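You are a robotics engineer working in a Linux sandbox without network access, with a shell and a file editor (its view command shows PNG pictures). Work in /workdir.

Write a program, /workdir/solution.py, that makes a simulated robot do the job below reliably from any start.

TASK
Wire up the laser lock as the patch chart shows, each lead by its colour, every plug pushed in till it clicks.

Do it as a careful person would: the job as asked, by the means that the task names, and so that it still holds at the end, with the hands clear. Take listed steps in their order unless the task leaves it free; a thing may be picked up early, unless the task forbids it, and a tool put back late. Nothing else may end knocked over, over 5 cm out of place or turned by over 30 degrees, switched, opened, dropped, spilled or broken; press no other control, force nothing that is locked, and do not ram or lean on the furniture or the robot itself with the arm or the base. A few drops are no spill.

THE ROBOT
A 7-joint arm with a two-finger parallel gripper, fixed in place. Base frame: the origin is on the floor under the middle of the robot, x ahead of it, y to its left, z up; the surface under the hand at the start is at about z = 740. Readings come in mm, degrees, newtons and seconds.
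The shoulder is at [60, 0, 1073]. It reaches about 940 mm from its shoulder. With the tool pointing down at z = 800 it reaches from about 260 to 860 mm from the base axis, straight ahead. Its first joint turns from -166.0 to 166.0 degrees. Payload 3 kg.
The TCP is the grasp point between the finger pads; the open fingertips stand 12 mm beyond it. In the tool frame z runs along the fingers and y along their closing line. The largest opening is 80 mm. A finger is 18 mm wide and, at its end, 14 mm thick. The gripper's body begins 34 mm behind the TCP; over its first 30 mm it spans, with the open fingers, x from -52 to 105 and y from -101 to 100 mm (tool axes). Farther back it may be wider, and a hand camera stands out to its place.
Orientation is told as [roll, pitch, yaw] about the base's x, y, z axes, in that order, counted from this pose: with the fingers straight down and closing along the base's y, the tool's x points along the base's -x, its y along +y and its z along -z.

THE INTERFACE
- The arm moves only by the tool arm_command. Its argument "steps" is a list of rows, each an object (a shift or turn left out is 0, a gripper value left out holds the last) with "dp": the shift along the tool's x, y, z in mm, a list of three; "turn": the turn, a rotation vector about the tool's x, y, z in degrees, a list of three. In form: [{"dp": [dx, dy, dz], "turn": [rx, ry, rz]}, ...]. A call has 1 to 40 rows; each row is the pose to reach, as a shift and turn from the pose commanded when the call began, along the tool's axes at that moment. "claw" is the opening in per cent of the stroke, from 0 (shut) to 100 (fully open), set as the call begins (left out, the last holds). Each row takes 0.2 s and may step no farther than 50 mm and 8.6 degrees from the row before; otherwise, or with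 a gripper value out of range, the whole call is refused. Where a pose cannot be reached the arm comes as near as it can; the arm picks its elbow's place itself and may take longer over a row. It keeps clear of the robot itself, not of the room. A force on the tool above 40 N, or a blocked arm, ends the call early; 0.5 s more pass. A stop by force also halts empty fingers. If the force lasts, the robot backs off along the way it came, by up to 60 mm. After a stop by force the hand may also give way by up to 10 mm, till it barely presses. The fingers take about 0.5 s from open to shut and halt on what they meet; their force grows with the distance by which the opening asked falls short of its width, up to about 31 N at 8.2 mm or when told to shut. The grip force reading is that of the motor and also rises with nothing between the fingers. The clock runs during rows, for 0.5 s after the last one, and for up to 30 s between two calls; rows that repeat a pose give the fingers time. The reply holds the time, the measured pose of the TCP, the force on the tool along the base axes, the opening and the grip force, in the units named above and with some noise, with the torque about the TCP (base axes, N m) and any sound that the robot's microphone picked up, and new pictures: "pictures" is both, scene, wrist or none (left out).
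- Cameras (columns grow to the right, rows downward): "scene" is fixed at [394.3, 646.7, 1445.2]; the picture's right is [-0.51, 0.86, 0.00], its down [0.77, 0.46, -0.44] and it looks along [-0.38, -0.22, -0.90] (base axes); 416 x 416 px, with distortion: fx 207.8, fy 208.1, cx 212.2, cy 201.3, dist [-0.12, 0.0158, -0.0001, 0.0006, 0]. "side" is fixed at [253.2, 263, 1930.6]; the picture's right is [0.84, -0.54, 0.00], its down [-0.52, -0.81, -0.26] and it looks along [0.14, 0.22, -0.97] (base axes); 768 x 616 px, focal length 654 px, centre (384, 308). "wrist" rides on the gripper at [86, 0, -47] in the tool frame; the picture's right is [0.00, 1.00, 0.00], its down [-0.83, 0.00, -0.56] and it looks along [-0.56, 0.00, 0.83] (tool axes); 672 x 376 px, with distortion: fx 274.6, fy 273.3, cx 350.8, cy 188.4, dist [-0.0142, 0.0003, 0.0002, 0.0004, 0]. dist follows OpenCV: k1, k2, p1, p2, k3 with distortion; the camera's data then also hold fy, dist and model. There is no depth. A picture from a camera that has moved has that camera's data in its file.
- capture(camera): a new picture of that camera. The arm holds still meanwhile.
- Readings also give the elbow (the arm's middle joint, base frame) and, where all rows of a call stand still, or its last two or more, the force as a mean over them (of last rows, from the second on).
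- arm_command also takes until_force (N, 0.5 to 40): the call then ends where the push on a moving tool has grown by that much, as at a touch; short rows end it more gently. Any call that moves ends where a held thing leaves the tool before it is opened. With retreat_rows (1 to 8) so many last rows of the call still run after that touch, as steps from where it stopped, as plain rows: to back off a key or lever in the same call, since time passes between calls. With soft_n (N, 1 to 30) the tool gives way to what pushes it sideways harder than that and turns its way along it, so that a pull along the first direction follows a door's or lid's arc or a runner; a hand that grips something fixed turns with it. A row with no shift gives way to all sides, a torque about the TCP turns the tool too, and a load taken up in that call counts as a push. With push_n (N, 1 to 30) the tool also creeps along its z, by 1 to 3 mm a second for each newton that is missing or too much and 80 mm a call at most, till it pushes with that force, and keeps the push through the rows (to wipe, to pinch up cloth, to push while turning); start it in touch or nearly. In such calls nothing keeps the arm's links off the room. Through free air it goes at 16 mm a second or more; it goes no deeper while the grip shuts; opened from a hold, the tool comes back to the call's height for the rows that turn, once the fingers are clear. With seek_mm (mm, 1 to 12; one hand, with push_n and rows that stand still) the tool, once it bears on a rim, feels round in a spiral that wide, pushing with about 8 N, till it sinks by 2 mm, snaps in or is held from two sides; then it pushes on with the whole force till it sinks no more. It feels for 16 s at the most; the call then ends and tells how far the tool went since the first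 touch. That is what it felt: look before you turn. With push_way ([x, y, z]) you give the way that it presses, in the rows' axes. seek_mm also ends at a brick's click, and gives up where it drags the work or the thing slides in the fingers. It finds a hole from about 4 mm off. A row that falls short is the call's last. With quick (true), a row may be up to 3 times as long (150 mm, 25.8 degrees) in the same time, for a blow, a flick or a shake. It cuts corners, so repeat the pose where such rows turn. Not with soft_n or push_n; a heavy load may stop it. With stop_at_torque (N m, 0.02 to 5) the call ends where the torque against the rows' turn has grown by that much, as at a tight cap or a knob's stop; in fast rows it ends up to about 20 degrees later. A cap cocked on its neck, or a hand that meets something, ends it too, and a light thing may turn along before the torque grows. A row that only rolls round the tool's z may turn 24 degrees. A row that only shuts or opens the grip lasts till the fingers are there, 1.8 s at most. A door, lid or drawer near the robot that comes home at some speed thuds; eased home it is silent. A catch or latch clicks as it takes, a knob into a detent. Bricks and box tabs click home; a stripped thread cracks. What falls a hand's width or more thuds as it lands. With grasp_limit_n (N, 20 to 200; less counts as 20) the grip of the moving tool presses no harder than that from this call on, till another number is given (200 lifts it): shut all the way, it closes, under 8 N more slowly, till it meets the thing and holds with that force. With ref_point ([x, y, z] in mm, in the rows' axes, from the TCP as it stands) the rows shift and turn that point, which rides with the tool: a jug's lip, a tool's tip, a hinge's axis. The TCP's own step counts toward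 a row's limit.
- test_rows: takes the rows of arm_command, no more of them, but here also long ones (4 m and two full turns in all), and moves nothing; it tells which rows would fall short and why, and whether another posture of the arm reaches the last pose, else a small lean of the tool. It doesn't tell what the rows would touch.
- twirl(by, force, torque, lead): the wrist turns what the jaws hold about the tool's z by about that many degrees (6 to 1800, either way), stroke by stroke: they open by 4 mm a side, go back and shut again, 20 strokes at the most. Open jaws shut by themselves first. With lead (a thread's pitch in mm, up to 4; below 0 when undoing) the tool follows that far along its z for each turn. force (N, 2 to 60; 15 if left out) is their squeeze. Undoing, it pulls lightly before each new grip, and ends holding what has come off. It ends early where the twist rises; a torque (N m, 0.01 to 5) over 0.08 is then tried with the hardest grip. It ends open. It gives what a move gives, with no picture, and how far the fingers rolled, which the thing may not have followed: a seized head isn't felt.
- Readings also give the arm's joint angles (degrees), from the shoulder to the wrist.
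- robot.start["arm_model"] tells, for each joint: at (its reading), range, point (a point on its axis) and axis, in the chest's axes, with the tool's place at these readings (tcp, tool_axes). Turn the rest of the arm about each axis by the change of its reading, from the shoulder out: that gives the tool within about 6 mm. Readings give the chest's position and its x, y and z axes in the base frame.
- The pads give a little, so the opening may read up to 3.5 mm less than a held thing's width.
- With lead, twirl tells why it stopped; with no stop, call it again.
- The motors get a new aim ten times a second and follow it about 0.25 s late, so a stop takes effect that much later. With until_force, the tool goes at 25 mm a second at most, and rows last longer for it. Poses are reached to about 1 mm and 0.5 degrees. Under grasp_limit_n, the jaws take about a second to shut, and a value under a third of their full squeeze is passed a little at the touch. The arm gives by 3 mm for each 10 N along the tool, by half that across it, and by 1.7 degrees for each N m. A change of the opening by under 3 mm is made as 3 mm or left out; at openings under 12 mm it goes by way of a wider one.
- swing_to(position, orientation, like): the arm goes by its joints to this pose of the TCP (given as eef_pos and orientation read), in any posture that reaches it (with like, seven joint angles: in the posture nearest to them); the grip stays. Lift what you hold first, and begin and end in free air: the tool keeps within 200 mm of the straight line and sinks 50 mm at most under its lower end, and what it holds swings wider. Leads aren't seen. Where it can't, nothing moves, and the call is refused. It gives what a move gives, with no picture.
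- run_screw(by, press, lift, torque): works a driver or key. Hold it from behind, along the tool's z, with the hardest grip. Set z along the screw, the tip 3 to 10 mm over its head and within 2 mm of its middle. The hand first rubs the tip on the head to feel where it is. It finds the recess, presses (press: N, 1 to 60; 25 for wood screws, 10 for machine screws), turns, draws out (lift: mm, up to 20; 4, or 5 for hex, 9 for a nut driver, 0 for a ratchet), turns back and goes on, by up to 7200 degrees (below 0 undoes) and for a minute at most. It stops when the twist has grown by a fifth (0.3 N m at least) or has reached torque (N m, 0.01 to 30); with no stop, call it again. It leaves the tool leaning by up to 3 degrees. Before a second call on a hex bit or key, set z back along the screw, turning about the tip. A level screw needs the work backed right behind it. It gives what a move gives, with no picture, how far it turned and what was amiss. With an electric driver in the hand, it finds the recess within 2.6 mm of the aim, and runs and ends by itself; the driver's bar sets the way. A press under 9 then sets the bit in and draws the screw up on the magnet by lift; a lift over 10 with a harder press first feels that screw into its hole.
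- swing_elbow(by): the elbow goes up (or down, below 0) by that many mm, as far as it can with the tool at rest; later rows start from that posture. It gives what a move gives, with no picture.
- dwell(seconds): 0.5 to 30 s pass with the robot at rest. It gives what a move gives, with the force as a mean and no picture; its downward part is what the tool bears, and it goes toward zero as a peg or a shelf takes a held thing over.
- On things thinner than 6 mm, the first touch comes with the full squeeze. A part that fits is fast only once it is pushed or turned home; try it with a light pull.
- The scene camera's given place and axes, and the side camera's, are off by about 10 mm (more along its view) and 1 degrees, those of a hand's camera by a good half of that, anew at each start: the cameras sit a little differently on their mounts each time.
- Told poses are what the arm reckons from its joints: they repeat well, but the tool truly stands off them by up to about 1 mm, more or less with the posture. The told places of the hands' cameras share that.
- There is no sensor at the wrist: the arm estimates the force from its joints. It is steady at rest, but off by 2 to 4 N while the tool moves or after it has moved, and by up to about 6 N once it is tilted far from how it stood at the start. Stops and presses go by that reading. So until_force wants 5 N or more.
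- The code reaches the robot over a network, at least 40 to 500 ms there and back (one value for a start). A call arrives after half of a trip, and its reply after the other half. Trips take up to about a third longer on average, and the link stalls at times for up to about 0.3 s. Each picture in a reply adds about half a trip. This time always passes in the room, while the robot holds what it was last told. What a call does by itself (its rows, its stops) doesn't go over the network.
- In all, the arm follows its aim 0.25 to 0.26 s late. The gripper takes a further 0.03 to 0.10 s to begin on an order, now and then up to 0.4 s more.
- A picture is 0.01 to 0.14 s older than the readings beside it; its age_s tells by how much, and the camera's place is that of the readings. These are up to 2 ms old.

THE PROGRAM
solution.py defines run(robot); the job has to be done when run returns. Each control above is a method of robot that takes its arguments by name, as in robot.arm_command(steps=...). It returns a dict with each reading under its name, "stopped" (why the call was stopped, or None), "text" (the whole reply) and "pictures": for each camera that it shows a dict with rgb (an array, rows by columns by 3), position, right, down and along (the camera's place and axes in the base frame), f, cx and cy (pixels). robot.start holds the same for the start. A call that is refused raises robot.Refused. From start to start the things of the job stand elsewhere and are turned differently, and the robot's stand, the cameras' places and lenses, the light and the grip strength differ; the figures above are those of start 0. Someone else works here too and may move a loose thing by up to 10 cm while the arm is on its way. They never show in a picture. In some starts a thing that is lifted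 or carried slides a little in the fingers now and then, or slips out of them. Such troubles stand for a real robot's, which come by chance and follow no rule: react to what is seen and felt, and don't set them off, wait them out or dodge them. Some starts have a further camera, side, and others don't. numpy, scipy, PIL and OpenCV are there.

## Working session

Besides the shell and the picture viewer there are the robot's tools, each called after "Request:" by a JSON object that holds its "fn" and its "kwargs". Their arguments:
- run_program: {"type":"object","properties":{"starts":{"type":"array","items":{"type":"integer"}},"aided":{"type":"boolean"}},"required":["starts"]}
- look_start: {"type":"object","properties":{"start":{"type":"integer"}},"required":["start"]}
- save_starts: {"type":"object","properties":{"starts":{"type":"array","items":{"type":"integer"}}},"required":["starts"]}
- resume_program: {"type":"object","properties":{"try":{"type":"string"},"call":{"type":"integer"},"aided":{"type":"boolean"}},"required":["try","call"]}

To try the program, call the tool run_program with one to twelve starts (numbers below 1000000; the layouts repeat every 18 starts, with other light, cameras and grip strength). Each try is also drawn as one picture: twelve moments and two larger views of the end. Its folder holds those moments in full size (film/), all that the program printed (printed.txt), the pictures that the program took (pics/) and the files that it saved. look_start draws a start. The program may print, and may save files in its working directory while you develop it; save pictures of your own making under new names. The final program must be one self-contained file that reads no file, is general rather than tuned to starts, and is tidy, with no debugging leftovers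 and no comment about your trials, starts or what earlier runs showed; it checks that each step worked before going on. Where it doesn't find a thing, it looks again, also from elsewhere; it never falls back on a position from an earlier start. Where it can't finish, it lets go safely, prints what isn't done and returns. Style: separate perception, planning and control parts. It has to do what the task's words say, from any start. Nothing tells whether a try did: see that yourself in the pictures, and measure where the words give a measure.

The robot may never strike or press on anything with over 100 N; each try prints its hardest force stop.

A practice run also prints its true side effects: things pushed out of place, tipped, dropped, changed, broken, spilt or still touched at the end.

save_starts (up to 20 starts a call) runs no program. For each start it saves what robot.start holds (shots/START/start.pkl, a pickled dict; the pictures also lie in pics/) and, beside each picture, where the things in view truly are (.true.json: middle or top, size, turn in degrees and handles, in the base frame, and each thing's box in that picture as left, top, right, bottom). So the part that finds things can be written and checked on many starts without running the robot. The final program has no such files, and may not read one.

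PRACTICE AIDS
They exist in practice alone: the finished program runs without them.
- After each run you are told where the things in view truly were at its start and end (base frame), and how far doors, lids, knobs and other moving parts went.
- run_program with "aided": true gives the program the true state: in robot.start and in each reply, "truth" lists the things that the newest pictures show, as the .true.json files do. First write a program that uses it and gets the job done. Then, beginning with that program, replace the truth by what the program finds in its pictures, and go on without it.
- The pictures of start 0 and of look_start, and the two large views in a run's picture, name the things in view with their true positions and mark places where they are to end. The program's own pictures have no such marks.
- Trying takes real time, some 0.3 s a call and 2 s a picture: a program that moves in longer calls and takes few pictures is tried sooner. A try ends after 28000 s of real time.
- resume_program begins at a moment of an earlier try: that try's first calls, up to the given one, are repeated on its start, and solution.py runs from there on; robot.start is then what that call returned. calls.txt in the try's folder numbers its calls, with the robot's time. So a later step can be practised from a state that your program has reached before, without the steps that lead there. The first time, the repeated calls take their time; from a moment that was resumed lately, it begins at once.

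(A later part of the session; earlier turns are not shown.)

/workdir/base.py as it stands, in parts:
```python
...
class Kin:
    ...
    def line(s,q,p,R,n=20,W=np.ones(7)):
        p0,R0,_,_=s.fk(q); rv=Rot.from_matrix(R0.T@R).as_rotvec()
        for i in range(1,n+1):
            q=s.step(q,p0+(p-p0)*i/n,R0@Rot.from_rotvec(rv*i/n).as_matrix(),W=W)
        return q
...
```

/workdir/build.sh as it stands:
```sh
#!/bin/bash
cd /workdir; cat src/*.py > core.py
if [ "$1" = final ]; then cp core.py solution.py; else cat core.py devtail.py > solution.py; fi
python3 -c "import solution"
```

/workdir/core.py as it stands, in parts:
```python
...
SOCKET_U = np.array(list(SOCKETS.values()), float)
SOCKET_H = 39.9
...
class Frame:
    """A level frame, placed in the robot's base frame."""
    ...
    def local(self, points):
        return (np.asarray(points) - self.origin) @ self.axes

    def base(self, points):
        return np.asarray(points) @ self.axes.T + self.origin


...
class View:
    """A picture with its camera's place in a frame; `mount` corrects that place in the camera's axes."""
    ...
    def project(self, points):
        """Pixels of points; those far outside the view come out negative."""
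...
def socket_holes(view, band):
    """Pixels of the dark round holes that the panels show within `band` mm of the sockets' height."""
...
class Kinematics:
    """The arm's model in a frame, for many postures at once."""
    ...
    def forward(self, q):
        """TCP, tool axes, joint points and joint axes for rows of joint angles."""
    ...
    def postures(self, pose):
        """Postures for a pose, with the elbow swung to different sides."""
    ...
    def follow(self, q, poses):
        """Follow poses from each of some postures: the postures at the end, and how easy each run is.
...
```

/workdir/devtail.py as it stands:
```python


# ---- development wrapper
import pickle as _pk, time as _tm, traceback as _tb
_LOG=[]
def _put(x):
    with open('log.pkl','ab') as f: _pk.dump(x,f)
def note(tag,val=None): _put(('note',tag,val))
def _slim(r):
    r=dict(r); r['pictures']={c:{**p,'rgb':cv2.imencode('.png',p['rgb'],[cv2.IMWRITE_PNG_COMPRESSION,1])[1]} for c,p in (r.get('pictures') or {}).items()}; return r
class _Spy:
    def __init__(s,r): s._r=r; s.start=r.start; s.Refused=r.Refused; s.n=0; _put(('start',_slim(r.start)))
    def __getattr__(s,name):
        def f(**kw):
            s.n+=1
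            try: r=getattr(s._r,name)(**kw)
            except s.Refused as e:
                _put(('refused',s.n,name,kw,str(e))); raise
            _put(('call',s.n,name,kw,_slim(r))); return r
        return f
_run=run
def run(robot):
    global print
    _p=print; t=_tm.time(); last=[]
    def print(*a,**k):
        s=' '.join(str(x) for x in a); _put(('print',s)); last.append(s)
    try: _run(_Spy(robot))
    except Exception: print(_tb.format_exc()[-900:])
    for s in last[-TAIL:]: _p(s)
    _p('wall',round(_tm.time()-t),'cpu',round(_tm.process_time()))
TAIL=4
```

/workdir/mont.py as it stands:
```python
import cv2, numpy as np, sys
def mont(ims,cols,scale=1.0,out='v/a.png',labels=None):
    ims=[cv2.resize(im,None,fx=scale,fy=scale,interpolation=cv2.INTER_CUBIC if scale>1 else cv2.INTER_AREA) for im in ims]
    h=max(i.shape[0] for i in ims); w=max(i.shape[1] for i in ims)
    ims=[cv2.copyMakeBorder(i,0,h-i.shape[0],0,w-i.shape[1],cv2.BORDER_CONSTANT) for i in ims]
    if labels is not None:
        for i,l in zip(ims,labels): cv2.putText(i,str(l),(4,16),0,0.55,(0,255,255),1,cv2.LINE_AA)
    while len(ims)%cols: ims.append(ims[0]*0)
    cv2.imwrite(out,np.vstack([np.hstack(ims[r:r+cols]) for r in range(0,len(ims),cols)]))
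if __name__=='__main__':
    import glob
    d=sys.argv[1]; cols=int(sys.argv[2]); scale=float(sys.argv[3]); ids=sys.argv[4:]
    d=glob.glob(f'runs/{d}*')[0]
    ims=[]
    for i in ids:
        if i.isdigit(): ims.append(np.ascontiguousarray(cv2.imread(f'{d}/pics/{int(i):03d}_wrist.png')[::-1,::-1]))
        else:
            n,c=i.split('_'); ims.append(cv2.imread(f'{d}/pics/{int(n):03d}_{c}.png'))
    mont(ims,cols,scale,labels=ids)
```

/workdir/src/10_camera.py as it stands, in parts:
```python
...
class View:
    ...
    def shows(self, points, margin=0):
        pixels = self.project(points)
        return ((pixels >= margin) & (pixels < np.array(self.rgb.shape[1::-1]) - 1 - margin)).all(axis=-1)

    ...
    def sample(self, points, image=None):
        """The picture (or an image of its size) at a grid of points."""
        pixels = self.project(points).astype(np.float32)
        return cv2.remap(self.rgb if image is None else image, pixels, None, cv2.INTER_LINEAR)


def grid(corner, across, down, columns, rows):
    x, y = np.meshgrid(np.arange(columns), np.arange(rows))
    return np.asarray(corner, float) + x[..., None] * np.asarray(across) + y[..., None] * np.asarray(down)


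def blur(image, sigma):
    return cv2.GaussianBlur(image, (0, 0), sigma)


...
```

Request:
{"fn": "run_program", "kwargs": {"starts": [112,113,116,120,121,122,124,125], "aided": true}}

```text
start 112: the program ran to its end; ended at 70 s after 55 calls; force stops 0; side effects: none; picture: runs/010_start112/film.png
truly, at the start (base frame, mm): red coaxial lead middle [380.0, -492.0, 743.0]; red plug middle [363.0, -317.0, 746.0], turned -174.0 degrees; red plug middle [395.0, -668.0, 746.0], turned 4.0 degrees; yellow coaxial lead middle [545.0, -551.0, 743.0]; yellow plug middle [531.0, -383.0, 747.0], turned 28.0 degrees; yellow plug middle [533.0, -724.0, 746.0], turned -178.0 degrees; green coaxial lead middle [565.0, -16.0, 744.0]; green plug middle [605.0, 155.0, 746.0], turned -13.0 degrees; green plug middle [531.0, -189.0, 746.0], turned 168.0 degrees; white coaxial lead middle [529.0, -482.0, 744.0]; white plug middle [465.0, -320.0, 746.0], turned -162.0 degrees; white plug middle [574.0, -648.0, 746.0], turned 3.0 degrees; blue coaxial lead middle [377.0, 95.0, 743.0]; blue plug middle [379.0, 271.0, 746.0], turned 180.0 degrees; blue plug middle [372.0, -81.0, 746.0], turned -2.0 degrees; purple coaxial lead middle [543.0, -390.0, 744.0]
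truly, at the end (base frame, mm): red coaxial lead middle [380.0, -492.0, 743.0]; red plug middle [363.0, -317.0, 746.0], turned -174.0 degrees; red plug middle [395.0, -668.0, 746.0], turned 4.0 degrees; yellow coaxial lead middle [545.0, -551.0, 743.0]; yellow plug middle [531.0, -383.0, 747.0], turned 28.0 degrees; yellow plug middle [533.0, -724.0, 746.0], turned -178.0 degrees; green coaxial lead middle [565.0, -16.0, 744.0]; green plug middle [605.0, 155.0, 746.0], turned -13.0 degrees; green plug middle [531.0, -189.0, 746.0], turned 168.0 degrees; white coaxial lead middle [529.0, -482.0, 744.0]; white plug middle [465.0, -320.0, 746.0], turned -162.0 degrees; white plug middle [574.0, -648.0, 746.0], turned 3.0 degrees; blue coaxial lead middle [377.0, 95.0, 743.0]; blue plug middle [379.0, 271.0, 746.0], turned 180.0 degrees; blue plug middle [372.0, -81.0, 746.0], turned -2.0 degrees; purple coaxial lead middle [543.0, -390.0, 744.0]
cal [0.59, -2.81, 8.99, -0.17, 0.37, -0.37, -1.25, -4.4, -1.5, -0.08, -0.28, 0.46, 0.05] [605.   97.3 738.5] -90.08 119 [0.2 0.4 0.9] 33.1
dict_keys(['stopped', 'text', 'would fall short', 'truth', 'pictures']) would fall short: row 2 (row 2: the arm is stretched; short by 642.0 mm and 0.0 degrees; no clear posture reaches the last pose from here)
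wall 125 cpu 4

start 113: the program ran to its end; ended at 0 s after 0 calls; force stops 0; side effects: none; picture: runs/010_start113/film.png
truly, at the start (base frame, mm): red coaxial lead middle [642.0, -168.0, 743.0]; red plug middle [519.0, -42.0, 746.0], turned -135.0 degrees; red plug middle [764.0, -295.0, 746.0], turned 43.0 degrees; yellow coaxial lead middle [692.0, -135.0, 743.0]; yellow plug middle [548.0, -35.0, 746.0], turned 61.0 degrees; yellow plug middle [824.0, -252.0, 746.0], turned -132.0 degrees; green coaxial lead middle [377.0, 359.0, 743.0]; green plug middle [270.0, 499.0, 746.0], turned 42.0 degrees; green plug middle [481.0, 216.0, 746.0], turned -140.0 degrees; white coaxial lead middle [643.0, -61.0, 743.0]; white plug middle [521.0, 66.0, 746.0], turned 43.0 degrees; white plug middle [766.0, -187.0, 746.0], turned -133.0 degrees; blue coaxial lead middle [264.0, 192.0, 743.0]; blue plug middle [141.0, 318.0, 746.0], turned -135.0 degrees; blue plug middle [386.0, 65.0, 746.0], turned 43.0 degrees; purple coaxial lead middle [741.0, -16.0, 743.0]
truly, at the end (base frame, mm): red coaxial lead middle [642.0, -168.0, 743.0]; red plug middle [519.0, -42.0, 746.0], turned -135.0 degrees; red plug middle [764.0, -295.0, 746.0], turned 43.0 degrees; yellow coaxial lead middle [692.0, -135.0, 743.0]; yellow plug middle [548.0, -35.0, 746.0], turned 61.0 degrees; yellow plug middle [824.0, -252.0, 746.0], turned -132.0 degrees; green coaxial lead middle [377.0, 359.0, 743.0]; green plug middle [270.0, 499.0, 746.0], turned 42.0 degrees; green plug middle [481.0, 216.0, 746.0], turned -140.0 degrees; white coaxial lead middle [643.0, -61.0, 743.0]; white plug middle [521.0, 66.0, 746.0], turned 43.0 degrees; white plug middle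 [766.0, -187.0, 746.0], turned -133.0 degrees; blue coaxial lead middle [264.0, 192.0, 743.0]; blue plug middle [141.0, 318.0, 746.0], turned -135.0 degrees; blue plug middle [386.0, 65.0, 746.0], turned 43.0 degrees; purple coaxial lead middle [741.0, -16.0, 743.0]
Traceback (most recent call last):
  File "solution.py", line 673, in run
    try: _run(_Spy(robot))
         ~~~~^^^^^^^^^^^^^
  File "solution.py", line 632, in run
    job=Job(robot); job.find_bench(); c=job.calibration; arm=job.arm; k=arm.kinematics
                    ~~~~~~~~~~~~~~^^
  File "solution.py", line 608, in find_bench
    if self.calibrate(frame):
       ~~~~~~~~~~~~~~^^^^^^^
  File "solution.py", line 614, in calibrate
    pictures = [self.look_from(np.array([u, -170, 170, 90, 12, 0])) for u in (170, 500)]
                ~~~~~~~~~~~~~~^^^^^^^^^^^^^^^^^^^^^^^^^^^^^^^^^^^^^
  File "solution.py", line 600, in look_from
    self.arm.travel(pose)
    ~~~~~~~~~~~~~~~^^^^^^
  File "solution.py", line 580, in travel
    raise Trouble("a pose is out of reach")
<run_path>.Trouble: a pose is out of reach

wall 2 cpu 2

start 116: the program ran to its end; ended at 88 s after 57 calls; force stops 0; side effects: none; picture: runs/010_start116/film.png
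truly, at the start (base frame, mm): red coaxial lead middle [451.0, 134.0, 743.0]; red plug middle [326.0, 258.0, 746.0], turned -134.0 degrees; red plug middle [576.0, 10.0, 746.0], turned 44.0 degrees; yellow coaxial lead middle [629.0, 207.0, 743.0]; yellow plug middle [475.0, 292.0, 746.0], turned 62.0 degrees; yellow plug middle [784.0, 123.0, 746.0], turned -118.0 degrees; green coaxial lead middle [327.0, 523.0, 743.0]; green plug middle [180.0, 621.0, 746.0], turned -124.0 degrees; green plug middle [473.0, 425.0, 746.0], turned 56.0 degrees; white coaxial lead middle [452.0, 335.0, 743.0]; white plug middle [320.0, 449.0, 746.0], turned 60.0 degrees; white plug middle [555.0, 193.0, 746.0], turned -149.0 degrees; blue coaxial lead middle [126.0, 544.0, 743.0]; blue plug middle [12.0, 674.0, 746.0], turned -131.0 degrees; blue plug middle [239.0, 413.0, 746.0], turned 49.0 degrees; purple coaxial lead middle [407.0, 208.0, 743.0]
truly, at the end (base frame, mm): red coaxial lead middle [451.0, 134.0, 743.0]; red plug middle [326.0, 258.0, 746.0], turned -134.0 degrees; red plug middle [576.0, 10.0, 746.0], turned 44.0 degrees; yellow coaxial lead middle [629.0, 207.0, 743.0]; yellow plug middle [475.0, 292.0, 746.0], turned 62.0 degrees; yellow plug middle [784.0, 123.0, 746.0], turned -118.0 degrees; green coaxial lead middle [327.0, 523.0, 743.0]; green plug middle [180.0, 621.0, 746.0], turned -124.0 degrees; green plug middle [473.0, 425.0, 746.0], turned 56.0 degrees; white coaxial lead middle [452.0, 335.0, 743.0]; white plug middle [320.0, 449.0, 746.0], turned 60.0 degrees; white plug middle [555.0, 193.0, 746.0], turned -149.0 degrees; blue coaxial lead middle [126.0, 544.0, 743.0]; blue plug middle [12.0, 674.0, 746.0], turned -131.0 degrees; blue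 plug middle [239.0, 413.0, 746.0], turned 49.0 degrees; purple coaxial lead middle [407.0, 208.0, 743.0]
cal [0.48, -2.82, -10.05, -0.15, -0.01, 0.27, 0.52, 1.52, -0.86, 0.01, -0.02, 0.01, 0.0] [215.8 709.1 739.3] -44.99 116 [0.1  0.15 0.27] 43.1
250 -170 0 the arm found no way to a pose
dict_keys(['stopped', 'text', 'would fall short', 'truth', 'pictures']) would fall short: row 2 (row 2: the arm is stretched; short by 396.0 mm and 0.0 degrees; no clear posture reaches the last pose from here)
wall 145 cpu 4

start 120: the program ran to its end; ended at 68 s after 53 calls; force stops 0; side effects: none; picture: runs/010_start120/film.png
truly, at the start (base frame, mm): red coaxial lead middle [553.0, 482.0, 743.0]; red plug middle [377.0, 496.0, 746.0], turned -94.0 degrees; red plug middle [728.0, 466.0, 746.0], turned 84.0 degrees; yellow coaxial lead middle [473.0, 426.0, 743.0]; yellow plug middle [297.0, 419.0, 746.0], turned 92.0 degrees; yellow plug middle [649.0, 434.0, 746.0], turned -87.0 degrees; green coaxial lead middle [-68.0, 592.0, 743.0]; green plug middle [-243.0, 612.0, 746.0], turned -97.0 degrees; green plug middle [107.0, 570.0, 746.0], turned 85.0 degrees; white coaxial lead middle [542.0, 558.0, 743.0]; white plug middle [367.0, 545.0, 746.0], turned -91.0 degrees; white plug middle [717.0, 574.0, 746.0], turned 94.0 degrees; blue coaxial lead middle [-37.0, 388.0, 743.0]; blue plug middle [-213.0, 397.0, 746.0], turned -92.0 degrees; blue plug middle [139.0, 377.0, 746.0], turned 86.0 degrees; purple coaxial lead middle [478.0, 552.0, 744.0]
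truly, at the end (base frame, mm): red coaxial lead middle [553.0, 482.0, 743.0]; red plug middle [377.0, 496.0, 746.0], turned -94.0 degrees; red plug middle [728.0, 466.0, 746.0], turned 84.0 degrees; yellow coaxial lead middle [473.0, 426.0, 743.0]; yellow plug middle [297.0, 419.0, 746.0], turned 92.0 degrees; yellow plug middle [649.0, 434.0, 746.0], turned -87.0 degrees; green coaxial lead middle [-68.0, 592.0, 743.0]; green plug middle [-243.0, 612.0, 746.0], turned -97.0 degrees; green plug middle [107.0, 570.0, 746.0], turned 85.0 degrees; white coaxial lead middle [542.0, 558.0, 743.0]; white plug middle [367.0, 545.0, 746.0], turned -91.0 degrees; white plug middle [717.0, 574.0, 746.0], turned 94.0 degrees; blue coaxial lead middle [-37.0, 388.0, 743.0]; blue plug middle [-213.0, 397.0, 746.0], turned -92.0 degrees; blue plug middle [139.0, 377.0, 746.0], turned 86.0 degrees; purple coaxial lead middle [478.0, 552.0, 744.0]
skip [  9.05928461 -97.52553106 101.          58.          26.
  16.        ] a pose is out of reach
cal [-4.7, 1.79, -2.91, -0.3, -0.21, -0.25, 5.06, 5.94, 0.41, 0.01, -0.02, 0.09, 0.02] [-98.6 603.6 740.3] 0.01 111 [0.16 0.24 0.41] 30.5
dict_keys(['stopped', 'text', 'would fall short', 'truth', 'pictures']) would fall short: row 2 (row 2: the arm is stretched; short by 616.0 mm and 0.0 degrees; no clear posture reaches the last pose from here)
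wall 122 cpu 3

start 121: the program ran to its end; ended at 0 s after 0 calls; force stops 0; side effects: none; picture: runs/010_start121/film.png
truly, at the start (base frame, mm): red coaxial lead middle [520.0, -38.0, 743.0]; red plug middle [402.0, 92.0, 746.0], turned -137.0 degrees; red plug middle [638.0, -170.0, 746.0], turned 41.0 degrees; yellow coaxial lead middle [583.0, 138.0, 743.0]; yellow plug middle [466.0, 270.0, 746.0], turned 42.0 degrees; yellow plug middle [702.0, 8.0, 746.0], turned -137.0 degrees; green coaxial lead middle [270.0, 455.0, 743.0]; green plug middle [133.0, 566.0, 746.0], turned 58.0 degrees; green plug middle [389.0, 326.0, 746.0], turned -138.0 degrees; white coaxial lead middle [603.0, 0.0, 743.0]; white plug middle [482.0, 128.0, 746.0], turned -137.0 degrees; white plug middle [723.0, -129.0, 746.0], turned 42.0 degrees; blue coaxial lead middle [145.0, 305.0, 743.0]; blue plug middle [14.0, 423.0, 746.0], turned -131.0 degrees; blue plug middle [275.0, 186.0, 746.0], turned 47.0 degrees; purple coaxial lead middle [695.0, 52.0, 743.0]
truly, at the end (base frame, mm): red coaxial lead middle [520.0, -38.0, 743.0]; red plug middle [402.0, 92.0, 746.0], turned -137.0 degrees; red plug middle [638.0, -170.0, 746.0], turned 41.0 degrees; yellow coaxial lead middle [583.0, 138.0, 743.0]; yellow plug middle [466.0, 270.0, 746.0], turned 42.0 degrees; yellow plug middle [702.0, 8.0, 746.0], turned -137.0 degrees; green coaxial lead middle [270.0, 455.0, 743.0]; green plug middle [133.0, 566.0, 746.0], turned 58.0 degrees; green plug middle [389.0, 326.0, 746.0], turned -138.0 degrees; white coaxial lead middle [603.0, 0.0, 743.0]; white plug middle [482.0, 128.0, 746.0], turned -137.0 degrees; white plug middle [723.0, -129.0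, 746.0], turned 42.0 degrees; blue coaxial lead middle [145.0, 305.0, 743.0]; blue plug middle [14.0, 423.0, 746.0], turned -131.0 degrees; blue plug middle [275.0, 186.0, 746.0], turned 47.0 degrees; purple coaxial lead middle [695.0, 52.0, 743.0]
Traceback (most recent call last):
  File "solution.py", line 673, in run
    try: _run(_Spy(robot))
         ~~~~^^^^^^^^^^^^^
  File "solution.py", line 632, in run
    job=Job(robot); job.find_bench(); c=job.calibration; arm=job.arm; k=arm.kinematics
                    ~~~~~~~~~~~~~~^^
  File "solution.py", line 608, in find_bench
    if self.calibrate(frame):
       ~~~~~~~~~~~~~~^^^^^^^
  File "solution.py", line 614, in calibrate
    pictures = [self.look_from(np.array([u, -170, 170, 90, 12, 0])) for u in (170, 500)]
                ~~~~~~~~~~~~~~^^^^^^^^^^^^^^^^^^^^^^^^^^^^^^^^^^^^^
  File "solution.py", line 600, in look_from
    self.arm.travel(pose)
    ~~~~~~~~~~~~~~~^^^^^^
  File "solution.py", line 580, in travel
    raise Trouble("a pose is out of reach")
<run_path>.Trouble: a pose is out of reach

wall 2 cpu 2

start 122: the program ran to its end; ended at 94 s after 57 calls; force stops 0; side effects: none; picture: runs/010_start122/film.png
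truly, at the start (base frame, mm): red coaxial lead middle [467.0, 132.0, 743.0]; red plug middle [339.0, 253.0, 746.0], turned -133.0 degrees; red plug middle [594.0, 10.0, 746.0], turned 45.0 degrees; yellow coaxial lead middle [662.0, 218.0, 743.0]; yellow plug middle [550.0, 353.0, 746.0], turned 46.0 degrees; yellow plug middle [772.0, 81.0, 746.0], turned -139.0 degrees; green coaxial lead middle [255.0, 662.0, 743.0]; green plug middle [148.0, 802.0, 746.0], turned -143.0 degrees; green plug middle [362.0, 522.0, 746.0], turned 36.0 degrees; white coaxial lead middle [607.0, 289.0, 744.0]; white plug middle [471.0, 399.0, 746.0], turned -135.0 degrees; white plug middle [737.0, 174.0, 746.0], turned 41.0 degrees; blue coaxial lead middle [204.0, 421.0, 743.0]; blue plug middle [62.0, 525.0, 746.0], turned -126.0 degrees; blue plug middle [345.0, 315.0, 746.0], turned 53.0 degrees; purple coaxial lead middle [528.0, 334.0, 744.0]
truly, at the end (base frame, mm): red coaxial lead middle [467.0, 132.0, 743.0]; red plug middle [339.0, 253.0, 746.0], turned -133.0 degrees; red plug middle [594.0, 10.0, 746.0], turned 45.0 degrees; yellow coaxial lead middle [662.0, 218.0, 743.0]; yellow plug middle [550.0, 353.0, 746.0], turned 46.0 degrees; yellow plug middle [772.0, 81.0, 746.0], turned -139.0 degrees; green coaxial lead middle [255.0, 662.0, 743.0]; green plug middle [148.0, 802.0, 746.0], turned -143.0 degrees; green plug middle [362.0, 522.0, 746.0], turned 36.0 degrees; white coaxial lead middle [607.0, 289.0, 744.0]; white plug middle [471.0, 399.0, 746.0], turned -135.0 degrees; white plug middle [737.0, 174.0, 746.0], turned 41.0 degrees; blue coaxial lead middle [204.0, 421.0, 743.0]; blue plug middle [62.0, 525.0, 746.0], turned -126.0 degrees; blue plug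 middle [345.0, 315.0, 746.0], turned 53.0 degrees; purple coaxial lead middle [528.0, 334.0, 744.0]
cal [0.82, 0.41, 0.33, -0.18, 0.07, 0.3, -1.04, 2.3, 0.04, -0.01, -0.42, 0.24, 0.07] [215.1 708.9 740. ] -45.01 119 [0.19 0.29 0.52] 49.3
250 -170 0 the arm found no way to a pose
dict_keys(['stopped', 'text', 'would fall short', 'truth', 'pictures']) would fall short: row 2 (row 2: the arm is stretched; short by 395.0 mm and 0.0 degrees; no clear posture reaches the last pose from here)
wall 135 cpu 4

start 124: the program ran to its end; ended at 76 s after 60 calls; force stops 0; side effects: none; picture: runs/010_start124/film.png
truly, at the start (base frame, mm): red coaxial lead middle [502.0, 416.0, 743.0]; red plug middle [325.0, 411.0, 746.0], turned -88.0 degrees; red plug middle [678.0, 419.0, 746.0], turned 90.0 degrees; yellow coaxial lead middle [479.0, 475.0, 743.0]; yellow plug middle [303.0, 466.0, 746.0], turned 93.0 degrees; yellow plug middle [655.0, 486.0, 746.0], turned -86.0 degrees; green coaxial lead middle [-42.0, 588.0, 743.0]; green plug middle [-217.0, 585.0, 746.0], turned -93.0 degrees; green plug middle [132.0, 610.0, 746.0], turned 105.0 degrees; white coaxial lead middle [397.0, 617.0, 743.0]; white plug middle [224.0, 583.0, 746.0], turned -80.0 degrees; white plug middle [570.0, 647.0, 746.0], turned 97.0 degrees; blue coaxial lead middle [-19.0, 415.0, 743.0]; blue plug middle [-195.0, 413.0, 746.0], turned -89.0 degrees; blue plug middle [157.0, 415.0, 746.0], turned 89.0 degrees; purple coaxial lead middle [529.0, 610.0, 744.0]
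truly, at the end (base frame, mm): red coaxial lead middle [502.0, 416.0, 743.0]; red plug middle [325.0, 411.0, 746.0], turned -88.0 degrees; red plug middle [678.0, 419.0, 746.0], turned 90.0 degrees; yellow coaxial lead middle [479.0, 475.0, 743.0]; yellow plug middle [303.0, 466.0, 746.0], turned 93.0 degrees; yellow plug middle [655.0, 486.0, 746.0], turned -86.0 degrees; green coaxial lead middle [-42.0, 588.0, 743.0]; green plug middle [-217.0, 585.0, 746.0], turned -93.0 degrees; green plug middle [132.0, 610.0, 746.0], turned 105.0 degrees; white coaxial lead middle [397.0, 617.0, 743.0]; white plug middle [224.0, 583.0, 746.0], turned -80.0 degrees; white plug middle [570.0, 647.0, 746.0], turned 97.0 degrees; blue coaxial lead middle [-19.0, 415.0, 743.0]; blue plug middle [-195.0, 413.0, 746.0], turned -89.0 degrees; blue plug middle [157.0, 415.0, 746.0], turned 89.0 degrees; purple coaxial lead middle [529.0, 610.0, 744.0]
cal [-0.81, 2.13, 14.62, -0.38, 0.44, -0.2, -3.31, 1.72, -0.29, 0.06, 0.12, -0.12, 0.04] [-98.7 654.5 739.7] 0.06 118 [0.24 0.51 0.93] 42.9
dict_keys(['stopped', 'text', 'would fall short', 'truth', 'pictures']) would fall short: row 2 (row 2: the arm is stretched; short by 651.0 mm and 0.0 degrees; no clear posture reaches the last pose from here)
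wall 135 cpu 4

start 125: the program ran to its end; ended at 62 s after 55 calls; force stops 0; side effects: none; picture: runs/010_start125/film.png
truly, at the start (base frame, mm): red coaxial lead middle [448.0, 169.0, 743.0]; red plug middle [323.0, 293.0, 746.0], turned -134.0 degrees; red plug middle [572.0, 44.0, 746.0], turned 44.0 degrees; yellow coaxial lead middle [576.0, 293.0, 743.0]; yellow plug middle [452.0, 418.0, 746.0], turned 45.0 degrees; yellow plug middle [701.0, 169.0, 746.0], turned -134.0 degrees; green coaxial lead middle [279.0, 645.0, 743.0]; green plug middle [166.0, 780.0, 747.0], turned 28.0 degrees; green plug middle [394.0, 511.0, 746.0], turned -140.0 degrees; white coaxial lead middle [592.0, 192.0, 743.0]; white plug middle [462.0, 311.0, 746.0], turned -133.0 degrees; white plug middle [721.0, 71.0, 746.0], turned 46.0 degrees; blue coaxial lead middle [88.0, 518.0, 743.0]; blue plug middle [-34.0, 645.0, 746.0], turned -136.0 degrees; blue plug middle [209.0, 389.0, 746.0], turned 43.0 degrees; purple coaxial lead middle [500.0, 212.0, 743.0]
truly, at the end (base frame, mm): red coaxial lead middle [448.0, 169.0, 743.0]; red plug middle [323.0, 293.0, 746.0], turned -134.0 degrees; red plug middle [572.0, 44.0, 746.0], turned 44.0 degrees; yellow coaxial lead middle [576.0, 293.0, 743.0]; yellow plug middle [452.0, 418.0, 746.0], turned 45.0 degrees; yellow plug middle [701.0, 169.0, 746.0], turned -134.0 degrees; green coaxial lead middle [279.0, 645.0, 743.0]; green plug middle [166.0, 780.0, 747.0], turned 28.0 degrees; green plug middle [394.0, 511.0, 746.0], turned -140.0 degrees; white coaxial lead middle [592.0, 192.0, 743.0]; white plug middle [462.0, 311.0, 746.0], turned -133.0 degrees; white plug middle [721.0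, 71.0, 746.0], turned 46.0 degrees; blue coaxial lead middle [88.0, 518.0, 743.0]; blue plug middle [-34.0, 645.0, 746.0], turned -136.0 degrees; purple coaxial lead middle [500.0, 212.0, 743.0]; purple plug middle [377.0, 338.0, 746.0], turned 44.0 degrees
cal [-3.11, -4.09, -4.55, 0.17, 0.48, 0.26, -0.05, -2.72, -0.84, -0.5, -0.14, 0.25, 0.13] [215.8 709.  739.4] -45.0 118 [0.13 0.26 0.59] 31.3
250 -170 0 the arm found no way to a pose
dict_keys(['stopped', 'text', 'would fall short', 'truth', 'pictures']) would fall short: row 2 (row 2: the arm is stretched; short by 397.0 mm and 0.0 degrees; no clear posture reaches the last pose from here)
wall 113 cpu 4
```

```bash
cd /workdir && cat > logs.py <<'E'
import pickle,glob,cv2,numpy as np
def load(pat):
    d=sorted(glob.glob(f'/workdir/runs/{pat}*'))[-1]; out=[]
    with open(d+'/log.pkl','rb') as f:
        while True:
            try: out.append(pickle.load(f))
            except (EOFError,pickle.UnpicklingError): break
    return out
def pic(r,c='wrist'):
    p=dict(r['pictures'][c]); p['rgb']=cv2.imdecode(p['rgb'],1); return p
E
cat > t9.py <<'E'
from core import *
from logs import *
np.set_printoptions(precision=1,suppress=True,linewidth=200)
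L=load('010_start116')
for e in L:
    if e[0]=='refused': print(e[1],np.round(e[3]['like']),e[4][:300])
print([ (e[2][0],e[4].get('time_s')) for e in L if e[0]=='call' and e[2]!='capture'])
s=pickle.load(open(f'shots/13/start.pkl','rb')); k=Kinematics(s,Frame([280,500,740],-45)); p=np.array([170,-170,170,90,12,0.])
q=k.postures(p); print(np.c_[q,k.follow(q,np.array([p,p]))[1]][::2])
for st in (112,124):
  L=load(f'010_start{st}'); o,y,m,S=[e[2] for e in L if e[0]=='note' and e[1]=='cal'][0]
  C=[e for e in L if e[0]=='call']
  for a,b in list(zip(C,C[1:]))[:32]:
    if b[2]=='capture':
        v=View(pic(b[4]),Frame(o,y),m); px=socket_holes(v,9); d=px[:,None]-v.project(S); j=np.linalg.norm(d,axis=2).argmin(1); d=d[np.arange(len(j)),j]
        print(st,len(j),np.median(d,0),d.std(0),b[4]['pictures']['wrist']['age_s'],np.round(a[4]['joint angles']).astype(int),b[4].keys() if b[1]==2 else '')
E
python3 t9.py
```

```text
48 [164.  29. -98. 135.  10.  57. 102.] it found no way there; nothing moved
50 [164.  29. -98. 135.  10.  57. 102.] it found no way there; nothing moved
[('s', 4.5), ('s', 7.5), ('s', 11.3), ('s', 13.9), ('s', 16.4), ('s', 20.2), ('s', 22.6), ('s', 25.2), ('s', 29.0), ('s', 31.4), ('s', 34.1), ('s', 38.1), ('s', 40.5), ('s', 43.1), ('a', 45.8), ('s', 49.5), ('a', 50.7), ('s', 53.3), ('s', 56.8), ('s', 61.3), ('a', 63.8), ('a', 65.8), ('s', 68.4), ('a', 70.4), ('a', 72.3), ('a', 73.8), ('s', 77.7), ('a', 80.2), ('s', 82.9), ('a', 84.9), ('a', 87.0), ('t', None)]
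[[108.  -52.3 -74.3 167.  -77.3  49.3  55.1   7. ]
 [ 82.8 -26.1 -45.3 170.8 -48.2  23.   37.7   3.2]
 [ 59.5 -21.7 -14.9 173.5 -19.7  16.4  18.4   0.5]
 [ 39.5 -21.8  14.9 173.8  13.4  15.9  -3.5   0.2]
 [ 17.3 -26.1  45.3 171.3  44.4  21.5 -24.4   2.7]
 [ -7.4 -51.2  74.6 167.2  75.6  46.4 -43.7 -19.4]]
112 11 [0.4 0.1] [0.2 0.2] 0.116 [-10  -8   2 161   8  16 -18] dict_keys(['stopped', 'text', 'taken', 'truth', 'pictures'])
112 12 [-0.4 -0.1] [0.1 0.1] 0.122 [-44  15   0 127  17  31 -60] 
112 9 [-0.1 -0.1] [7.7 2.3] 0.12 [  2  11 -16 150 -75   0  32] 
112 7 [-0.6  0.3] [0.4 0.1] 0.099 [ 14  16 -12 155 -12 -12  14] 
112 10 [-0.5  0.3] [5.9 0.6] 0.106 [ 36  16 -20 161   8 -25  39] 
112 7 [-0.   0.1] [0.2 0.1] 0.11 [-35  15   6 150 -11  -5 -48] 
112 8 [ 0.6 -0.1] [0.3 0.1] 0.117 [-47  19  26 151   4  -7 -27] 
112 13 [-0.1 -0.4] [0.2 0.2] 0.122 [-50  18  34 161  -1 -24  10] 
112 9 [-0.3 -0.2] [10.4  6.6] 0.107 [-60  27  16 128   6   8 -82] 
112 9 [0.1 0.1] [0.3 0. ] 0.115 [-70  29  30 131   3   8 -48] 
112 9 [0.  0.1] [0.3 0.1] 0.102 [-88  30  50 145   5  -7 -23] 
112 4 [ 0.1 -1. ] [0.1 0. ] 0.127 [-68  45  15  94   2  26 -90] 
112 7 [0.2 0.4] [0.2 0.1] 0.108 [-65  42  15 101  15  26 -67] 
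112 7 [0.2 0. ] [0.1 0.1] 0.108 [-79  36  32 118  27  15 -52] 
112 6 [ 0.2 -1.5] [0.5 0.2] 0.124 [-47  46   0  67 -22  79 -38] 
112 9 [ 0.2 -1.6] [0.3 0.6] 0.121 [-23  19  -1 110 -11  78 -19] 
124 12 [-0.4  0.2] [0.2 0.3] 0.113 [ 86   2   3 149   1  18  -2] dict_keys(['stopped', 'text', 'taken', 'truth', 'pictures'])
124 12 [-0.2 -0.2] [0.1 0.1] 0.116 [ 53  16   2 126  14  29 -48] 
124 8 [-0. -0.] [0.3 0.1] 0.112 [125  22 -29 139   2   4 -23] 
124 7 [0.9 0.2] [0.5 0. ] 0.095 [114  26 -12 135  17   0  -2] 
124 9 [-0.4 -0. ] [6.6 1.6] 0.12 [  37   49   65  130 -108   39  118] 
124 7 [-0.1 -0.6] [0.2 0.1] 0.126 [ 71  22   0 135 -23   3 -26] 
124 10 [ 0.5 -0. ] [24.   4.9] 0.099 [ 66  26  11 135 -14  -1   0] 
124 13 [-0.3  0.1] [9.1 2.3] 0.118 [ 76  22  10 144   3 -17  21] 
124 8 [-0.5 -0.2] [0.1 0.1] 0.098 [ 55  31   3 119  12  11 -75] 
124 10 [0.8 0.7] [18.3  3.9] 0.101 [ 46  32  16 121  11  10 -42] 
124 8 [-0.4 -0.1] [0.2 0.1] 0.097 [ 31  31  33 134  -2  -6  -3] 
124 5 [-0.2  0.1] [0.1 0. ] 0.11 [ 31  48  16  89  -6  27 -75] 
124 7 [0.2 0. ] [0.3 0. ] 0.113 [ 34  46  17  95   6  26 -51] 
124 8 [0.1 0.3] [13.5  7.8] 0.11 [ 21  40  32 113  12  10 -30] 
```

```bash
cd /workdir && cat > t10.py <<'E'
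from core import *
from logs import *
np.set_printoptions(precision=2,suppress=True,linewidth=200)
for st in (112,116,120,122,124,125):
  L=load(f'010_start{st}'); o,y,m,S=[e[2] for e in L if e[0]=='note' and e[1]=='cal'][0]
  C=[e for e in L if e[0]=='call']; F=Frame(o,y); k=Kinematics(L[0][1],F); obs=[]
  for a,b in list(zip(C,C[1:])):
    if b[2]=='capture' and len(obs)<14:
        P=pic(b[4]); v=View(P,F,m); px=socket_holes(v,9); d=np.linalg.norm(px[:,None]-v.project(S),axis=2); j=d.argmin(1); ok=d.min(1)<4
        f=k.forward(np.array([a[4]['joint angles']])); obs.append((P,j[ok],px[ok],f[2][0],f[3][0],f[0][0]))
  S0=np.c_[SOCKET_U,np.zeros(16),np.full(16,SOCKET_H)]
  def f(x,sj):
    out=[]
    for P,j,px,pt,ax,_ in obs:
        W=Frame(x[6:9],x[9]).base(S0[j])
        W=W-(np.radians(x[10:17])[:,None]*np.cross(ax,W[:,None]-pt)).sum(1)
        out.append((View(P,F,x[:6]).project(W)-px).ravel())
    return np.concatenate(out+[0.15*x[10:17]/sj])
  for sj in (1e-4,0.1):
    r=least_squares(f,np.r_[m,np.zeros(11)],args=(sj,),loss='soft_l1',f_scale=0.3)
    e=np.array([(np.radians(r.x[10:17])[:,None]*np.cross(ax,t-pt)).sum(0) for _,_,_,pt,ax,t in obs])
    print(st,np.percentile(abs(r.fun[:-7]),[50,75,95]),r.x[:6],F.base(r.x[6:9]),r.x[10:],e.mean(0),e.std(0))
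E
python3 t10.py
```

```text
112 [0.22 0.39 0.89] [ 0.43 -2.97  9.16 -0.18  0.39 -0.38] [604.79  97.37 738.28] [ 0. -0.  0. -0. -0. -0. -0.] [0. 0. 0.] [0. 0. 0.]
112 [0.19 0.37 0.77] [ 0.59 -3.36  9.58 -0.23  0.34 -0.3 ] [605.75  97.14 738.23] [ 0.01 -0.02 -0.01 -0.02 -0.05 -0.01  0.  ] [0.08 0.24 0.32] [0.16 0.07 0.05]
116 [0.09 0.15 0.27] [  0.49  -2.81 -10.07  -0.15  -0.01   0.27] [215.79 709.1  739.35] [ 0. -0. -0. -0. -0. -0. -0.] [0. 0. 0.] [0. 0. 0.]
116 [0.08 0.15 0.25] [ 0.51 -2.88 -9.93 -0.16 -0.02  0.31] [216.12 709.15 739.33] [ 0.   -0.01 -0.02  0.01 -0.03 -0.01 -0.  ] [0.14 0.01 0.06] [0.02 0.06 0.02]
120 [0.16 0.24 0.4 ] [-4.86  1.38 -2.27 -0.32 -0.21 -0.25] [-98.42 603.81 739.68] [-0. -0.  0. -0.  0. -0. -0.] [0. 0. 0.] [0. 0. 0.]
120 [0.14 0.23 0.35] [-4.82  1.32 -2.18 -0.28 -0.2  -0.26] [-98.51 603.8  739.84] [-0.   -0.05  0.02  0.03  0.02 -0.03 -0.  ] [-0.06  0.04  0.34] [0.05 0.07 0.06]
122 [0.24 0.38 0.58] [ 0.69  0.04  0.8  -0.21  0.07  0.3 ] [215.01 708.94 739.57] [-0. -0. -0. -0.  0. -0.  0.] [-0.  0.  0.] [0. 0. 0.]
122 [0.1  0.17 0.33] [ 0.67  0.27  0.35 -0.15  0.05  0.31] [215.75 709.09 739.65] [ 0.    0.07 -0.03 -0.05  0.02 -0.08 -0.01] [ 0.25  0.32 -0.15] [0.2  0.12 0.08]
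124 [0.25 0.49 1.  ] [-0.8   2.07 14.68 -0.39  0.45 -0.2 ] [-98.63 654.39 739.68] [ 0.  0. -0.  0.  0.  0. -0.] [-0. -0. -0.] [0. 0. 0.]
124 [0.26 0.45 1.01] [-0.92  2.46 14.24 -0.38  0.46 -0.23] [-98.85 654.1  739.73] [ 0.    0.04  0.01  0.02  0.01 -0.02  0.01] [-0.2  -0.14 -0.43] [0.11 0.09 0.1 ]
125 [0.14 0.31 0.56] [-3.14 -4.07 -4.68  0.16  0.49  0.25] [215.53 708.9  739.46] [ 0. -0. -0. -0.  0. -0. -0.] [-0.  0.  0.] [0. 0. 0.]
125 [0.13 0.28 0.57] [-2.99 -4.02 -4.93  0.18  0.47  0.23] [215.71 708.86 739.83] [-0.   -0.03 -0.01  0.01  0.06 -0.01 -0.03] [0.2  0.03 0.22] [0.07 0.09 0.04]
```

```bash
cd /workdir
cat > data.py <<'E'
from core import *
from logs import *
def shots(pat,tag):
    L=load(pat); o,y,m,S=[e[2] for e in L if e[0]=='note' and e[1]=='cal'][0]; F=Frame(o,y); out=[]; on=False
    for e in L:
        if e[0]=='note': on=e[1]==tag
        if on and e[0]=='call' and 'wrist' in e[4]['pictures']:
            v=View(pic(e[4]),F,m); v.truth=[(t['name'].split()[0],F.local(t['centre']),t['yaw']-y) for t in e[4].get('truth',[]) if t['name'].endswith('plug')]; out.append(v)
    return out
def gam(im): return np.ascontiguousarray((255*(im[...,::-1]/255.)**0.8).astype(np.uint8))
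E
python3 -c "
from data import *
from mont import mont
ims=[]
for st in (112,116,120,122,124,125):
    for v in shots(f'010_start{st}','survey')[::-1]: ims.append(gam(v.rgb[::-1,::-1]))
mont(ims,3,0.95)"
```

```text
(no output)
```

View /workdir/v/a.png

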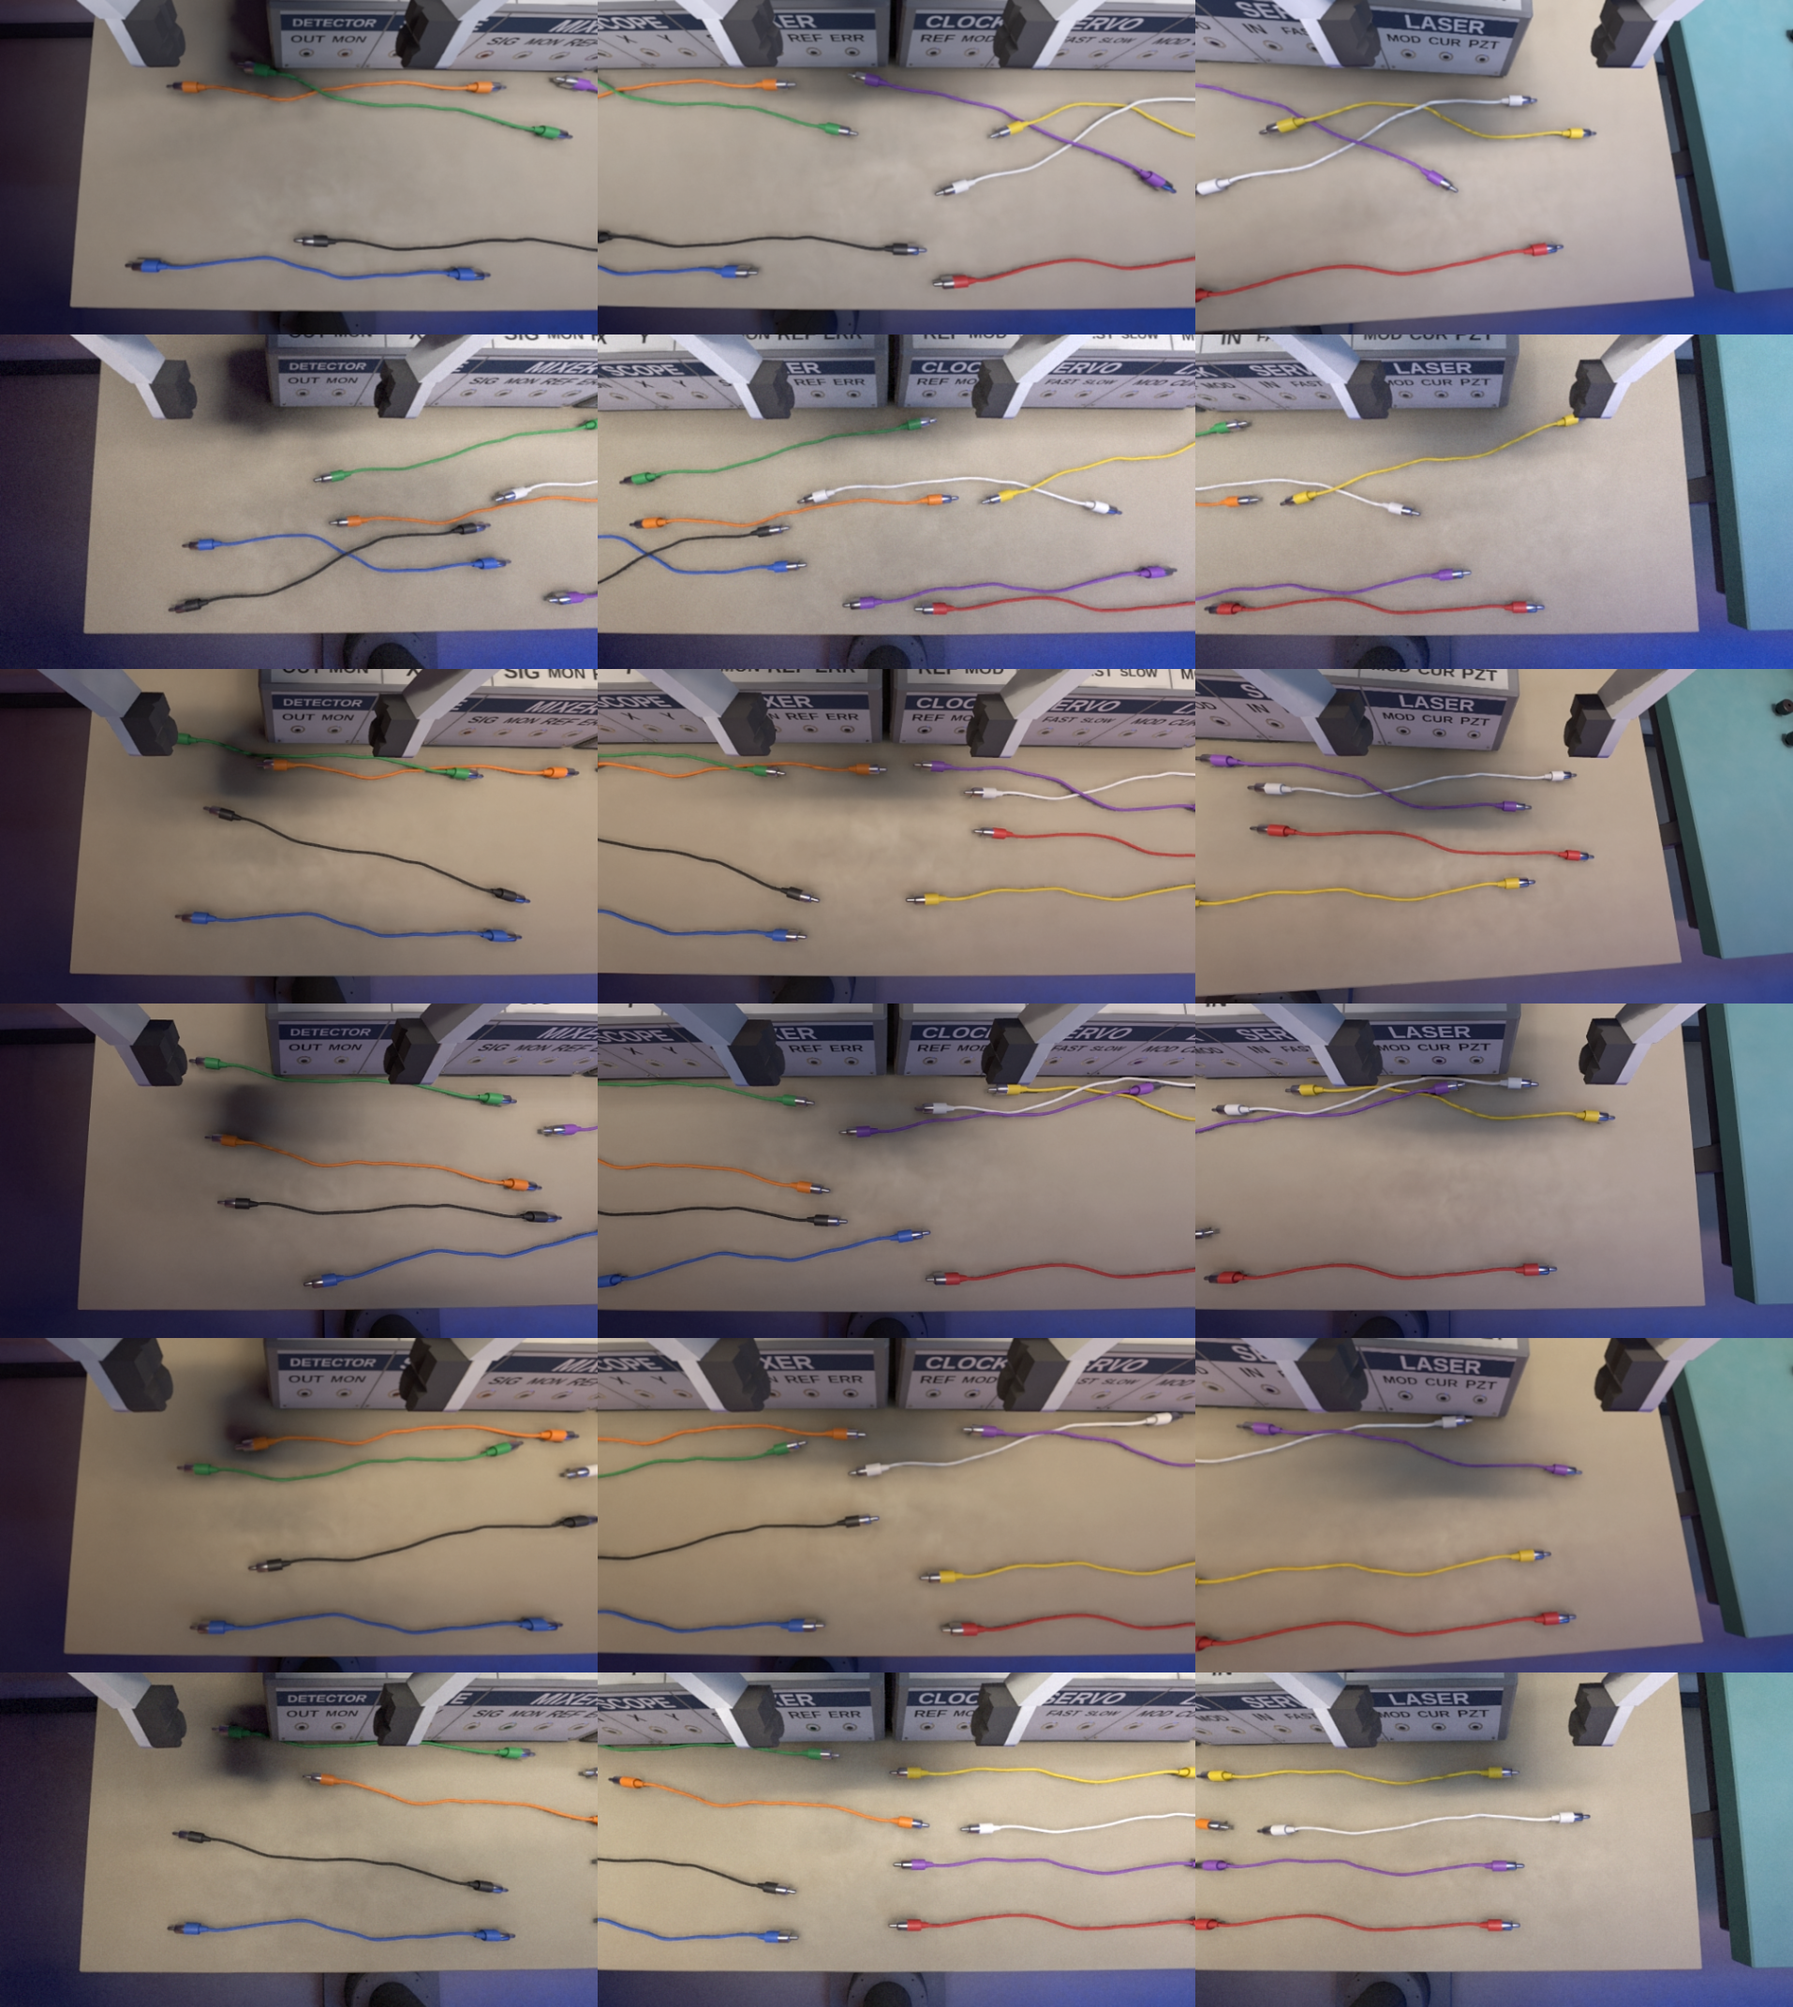

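```bash
cd /workdir && cat > t11.py <<'E'
from data import *
from mont import mont
np.set_printoptions(precision=2,suppress=True,linewidth=200)
def feats(v):
    P=grid([-250,-2,5],[1,0,0],[0,-1,0],1180,268); im=v.sample(P); ok=v.shows(P)
    f=im.copy(); f[~ok]=((np.indices(ok.shape).sum(0)%2)*255)[~ok,None]
    bg=cv2.medianBlur(f,41).astype(np.float32)
    r=np.log((im+4.)/(bg+4)); r[~ok]=0
    return r,im
can=np.full((900,1800,3),255,np.uint8); ims=[]
def xy(a,b): return int(450+a*220),int(450-b*220)
for st in (112,116,120,122,124,125):
  for tag in ('survey','close'):
    for v in shots(f'010_start{st}',tag):
        r,im=feats(v)
        if tag=='survey' and st in(120,122): ims.append(np.clip(128+r*110,0,255).astype(np.uint8)[...,::-1])
        m=(np.linalg.norm(r,axis=2)>0.3).astype(np.uint8); m[:25]=0
        m=cv2.erode(m,np.ones((7,7)))>0
        rs=blur(r,0.7); c=im[m][::2]; 
        for x,col in zip(rs[m][::2],c):
            col=tuple(int(min(255,k*1.3)) for k in col[::-1])
            a=x[0]-x[1]; b=(x[0]+x[1])/2-x[2]
            cv2.circle(can,xy(a,b),1,col,-1)
            if np.hypot(a,b)<0.6: cv2.circle(can,(int(1350+b*600),int(300-x.mean()*250)),1,col,-1)
for k in np.arange(-2,2.1,0.5):
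    cv2.line(can,xy(k,-2),xy(k,2),(0,0,0) if k==0 else (200,200,200)); cv2.line(can,xy(-2,k),xy(2,k),(0,0,0) if k==0 else (200,200,200))
    cv2.line(can,(950,int(300-k*250)),(1750,int(300-k*250)),(0,0,0) if k==0 else (200,200,200))
for k in np.arange(-.6,.61,.2): cv2.line(can,(int(1350+k*600),0),(int(1350+k*600),900),(200,200,200))
mont(ims,2,1800/2360); cv2.imwrite('v/a.png',np.vstack([can,cv2.imread('v/a.png')]))
E
python3 t11.py
```

```text
(no output)
```

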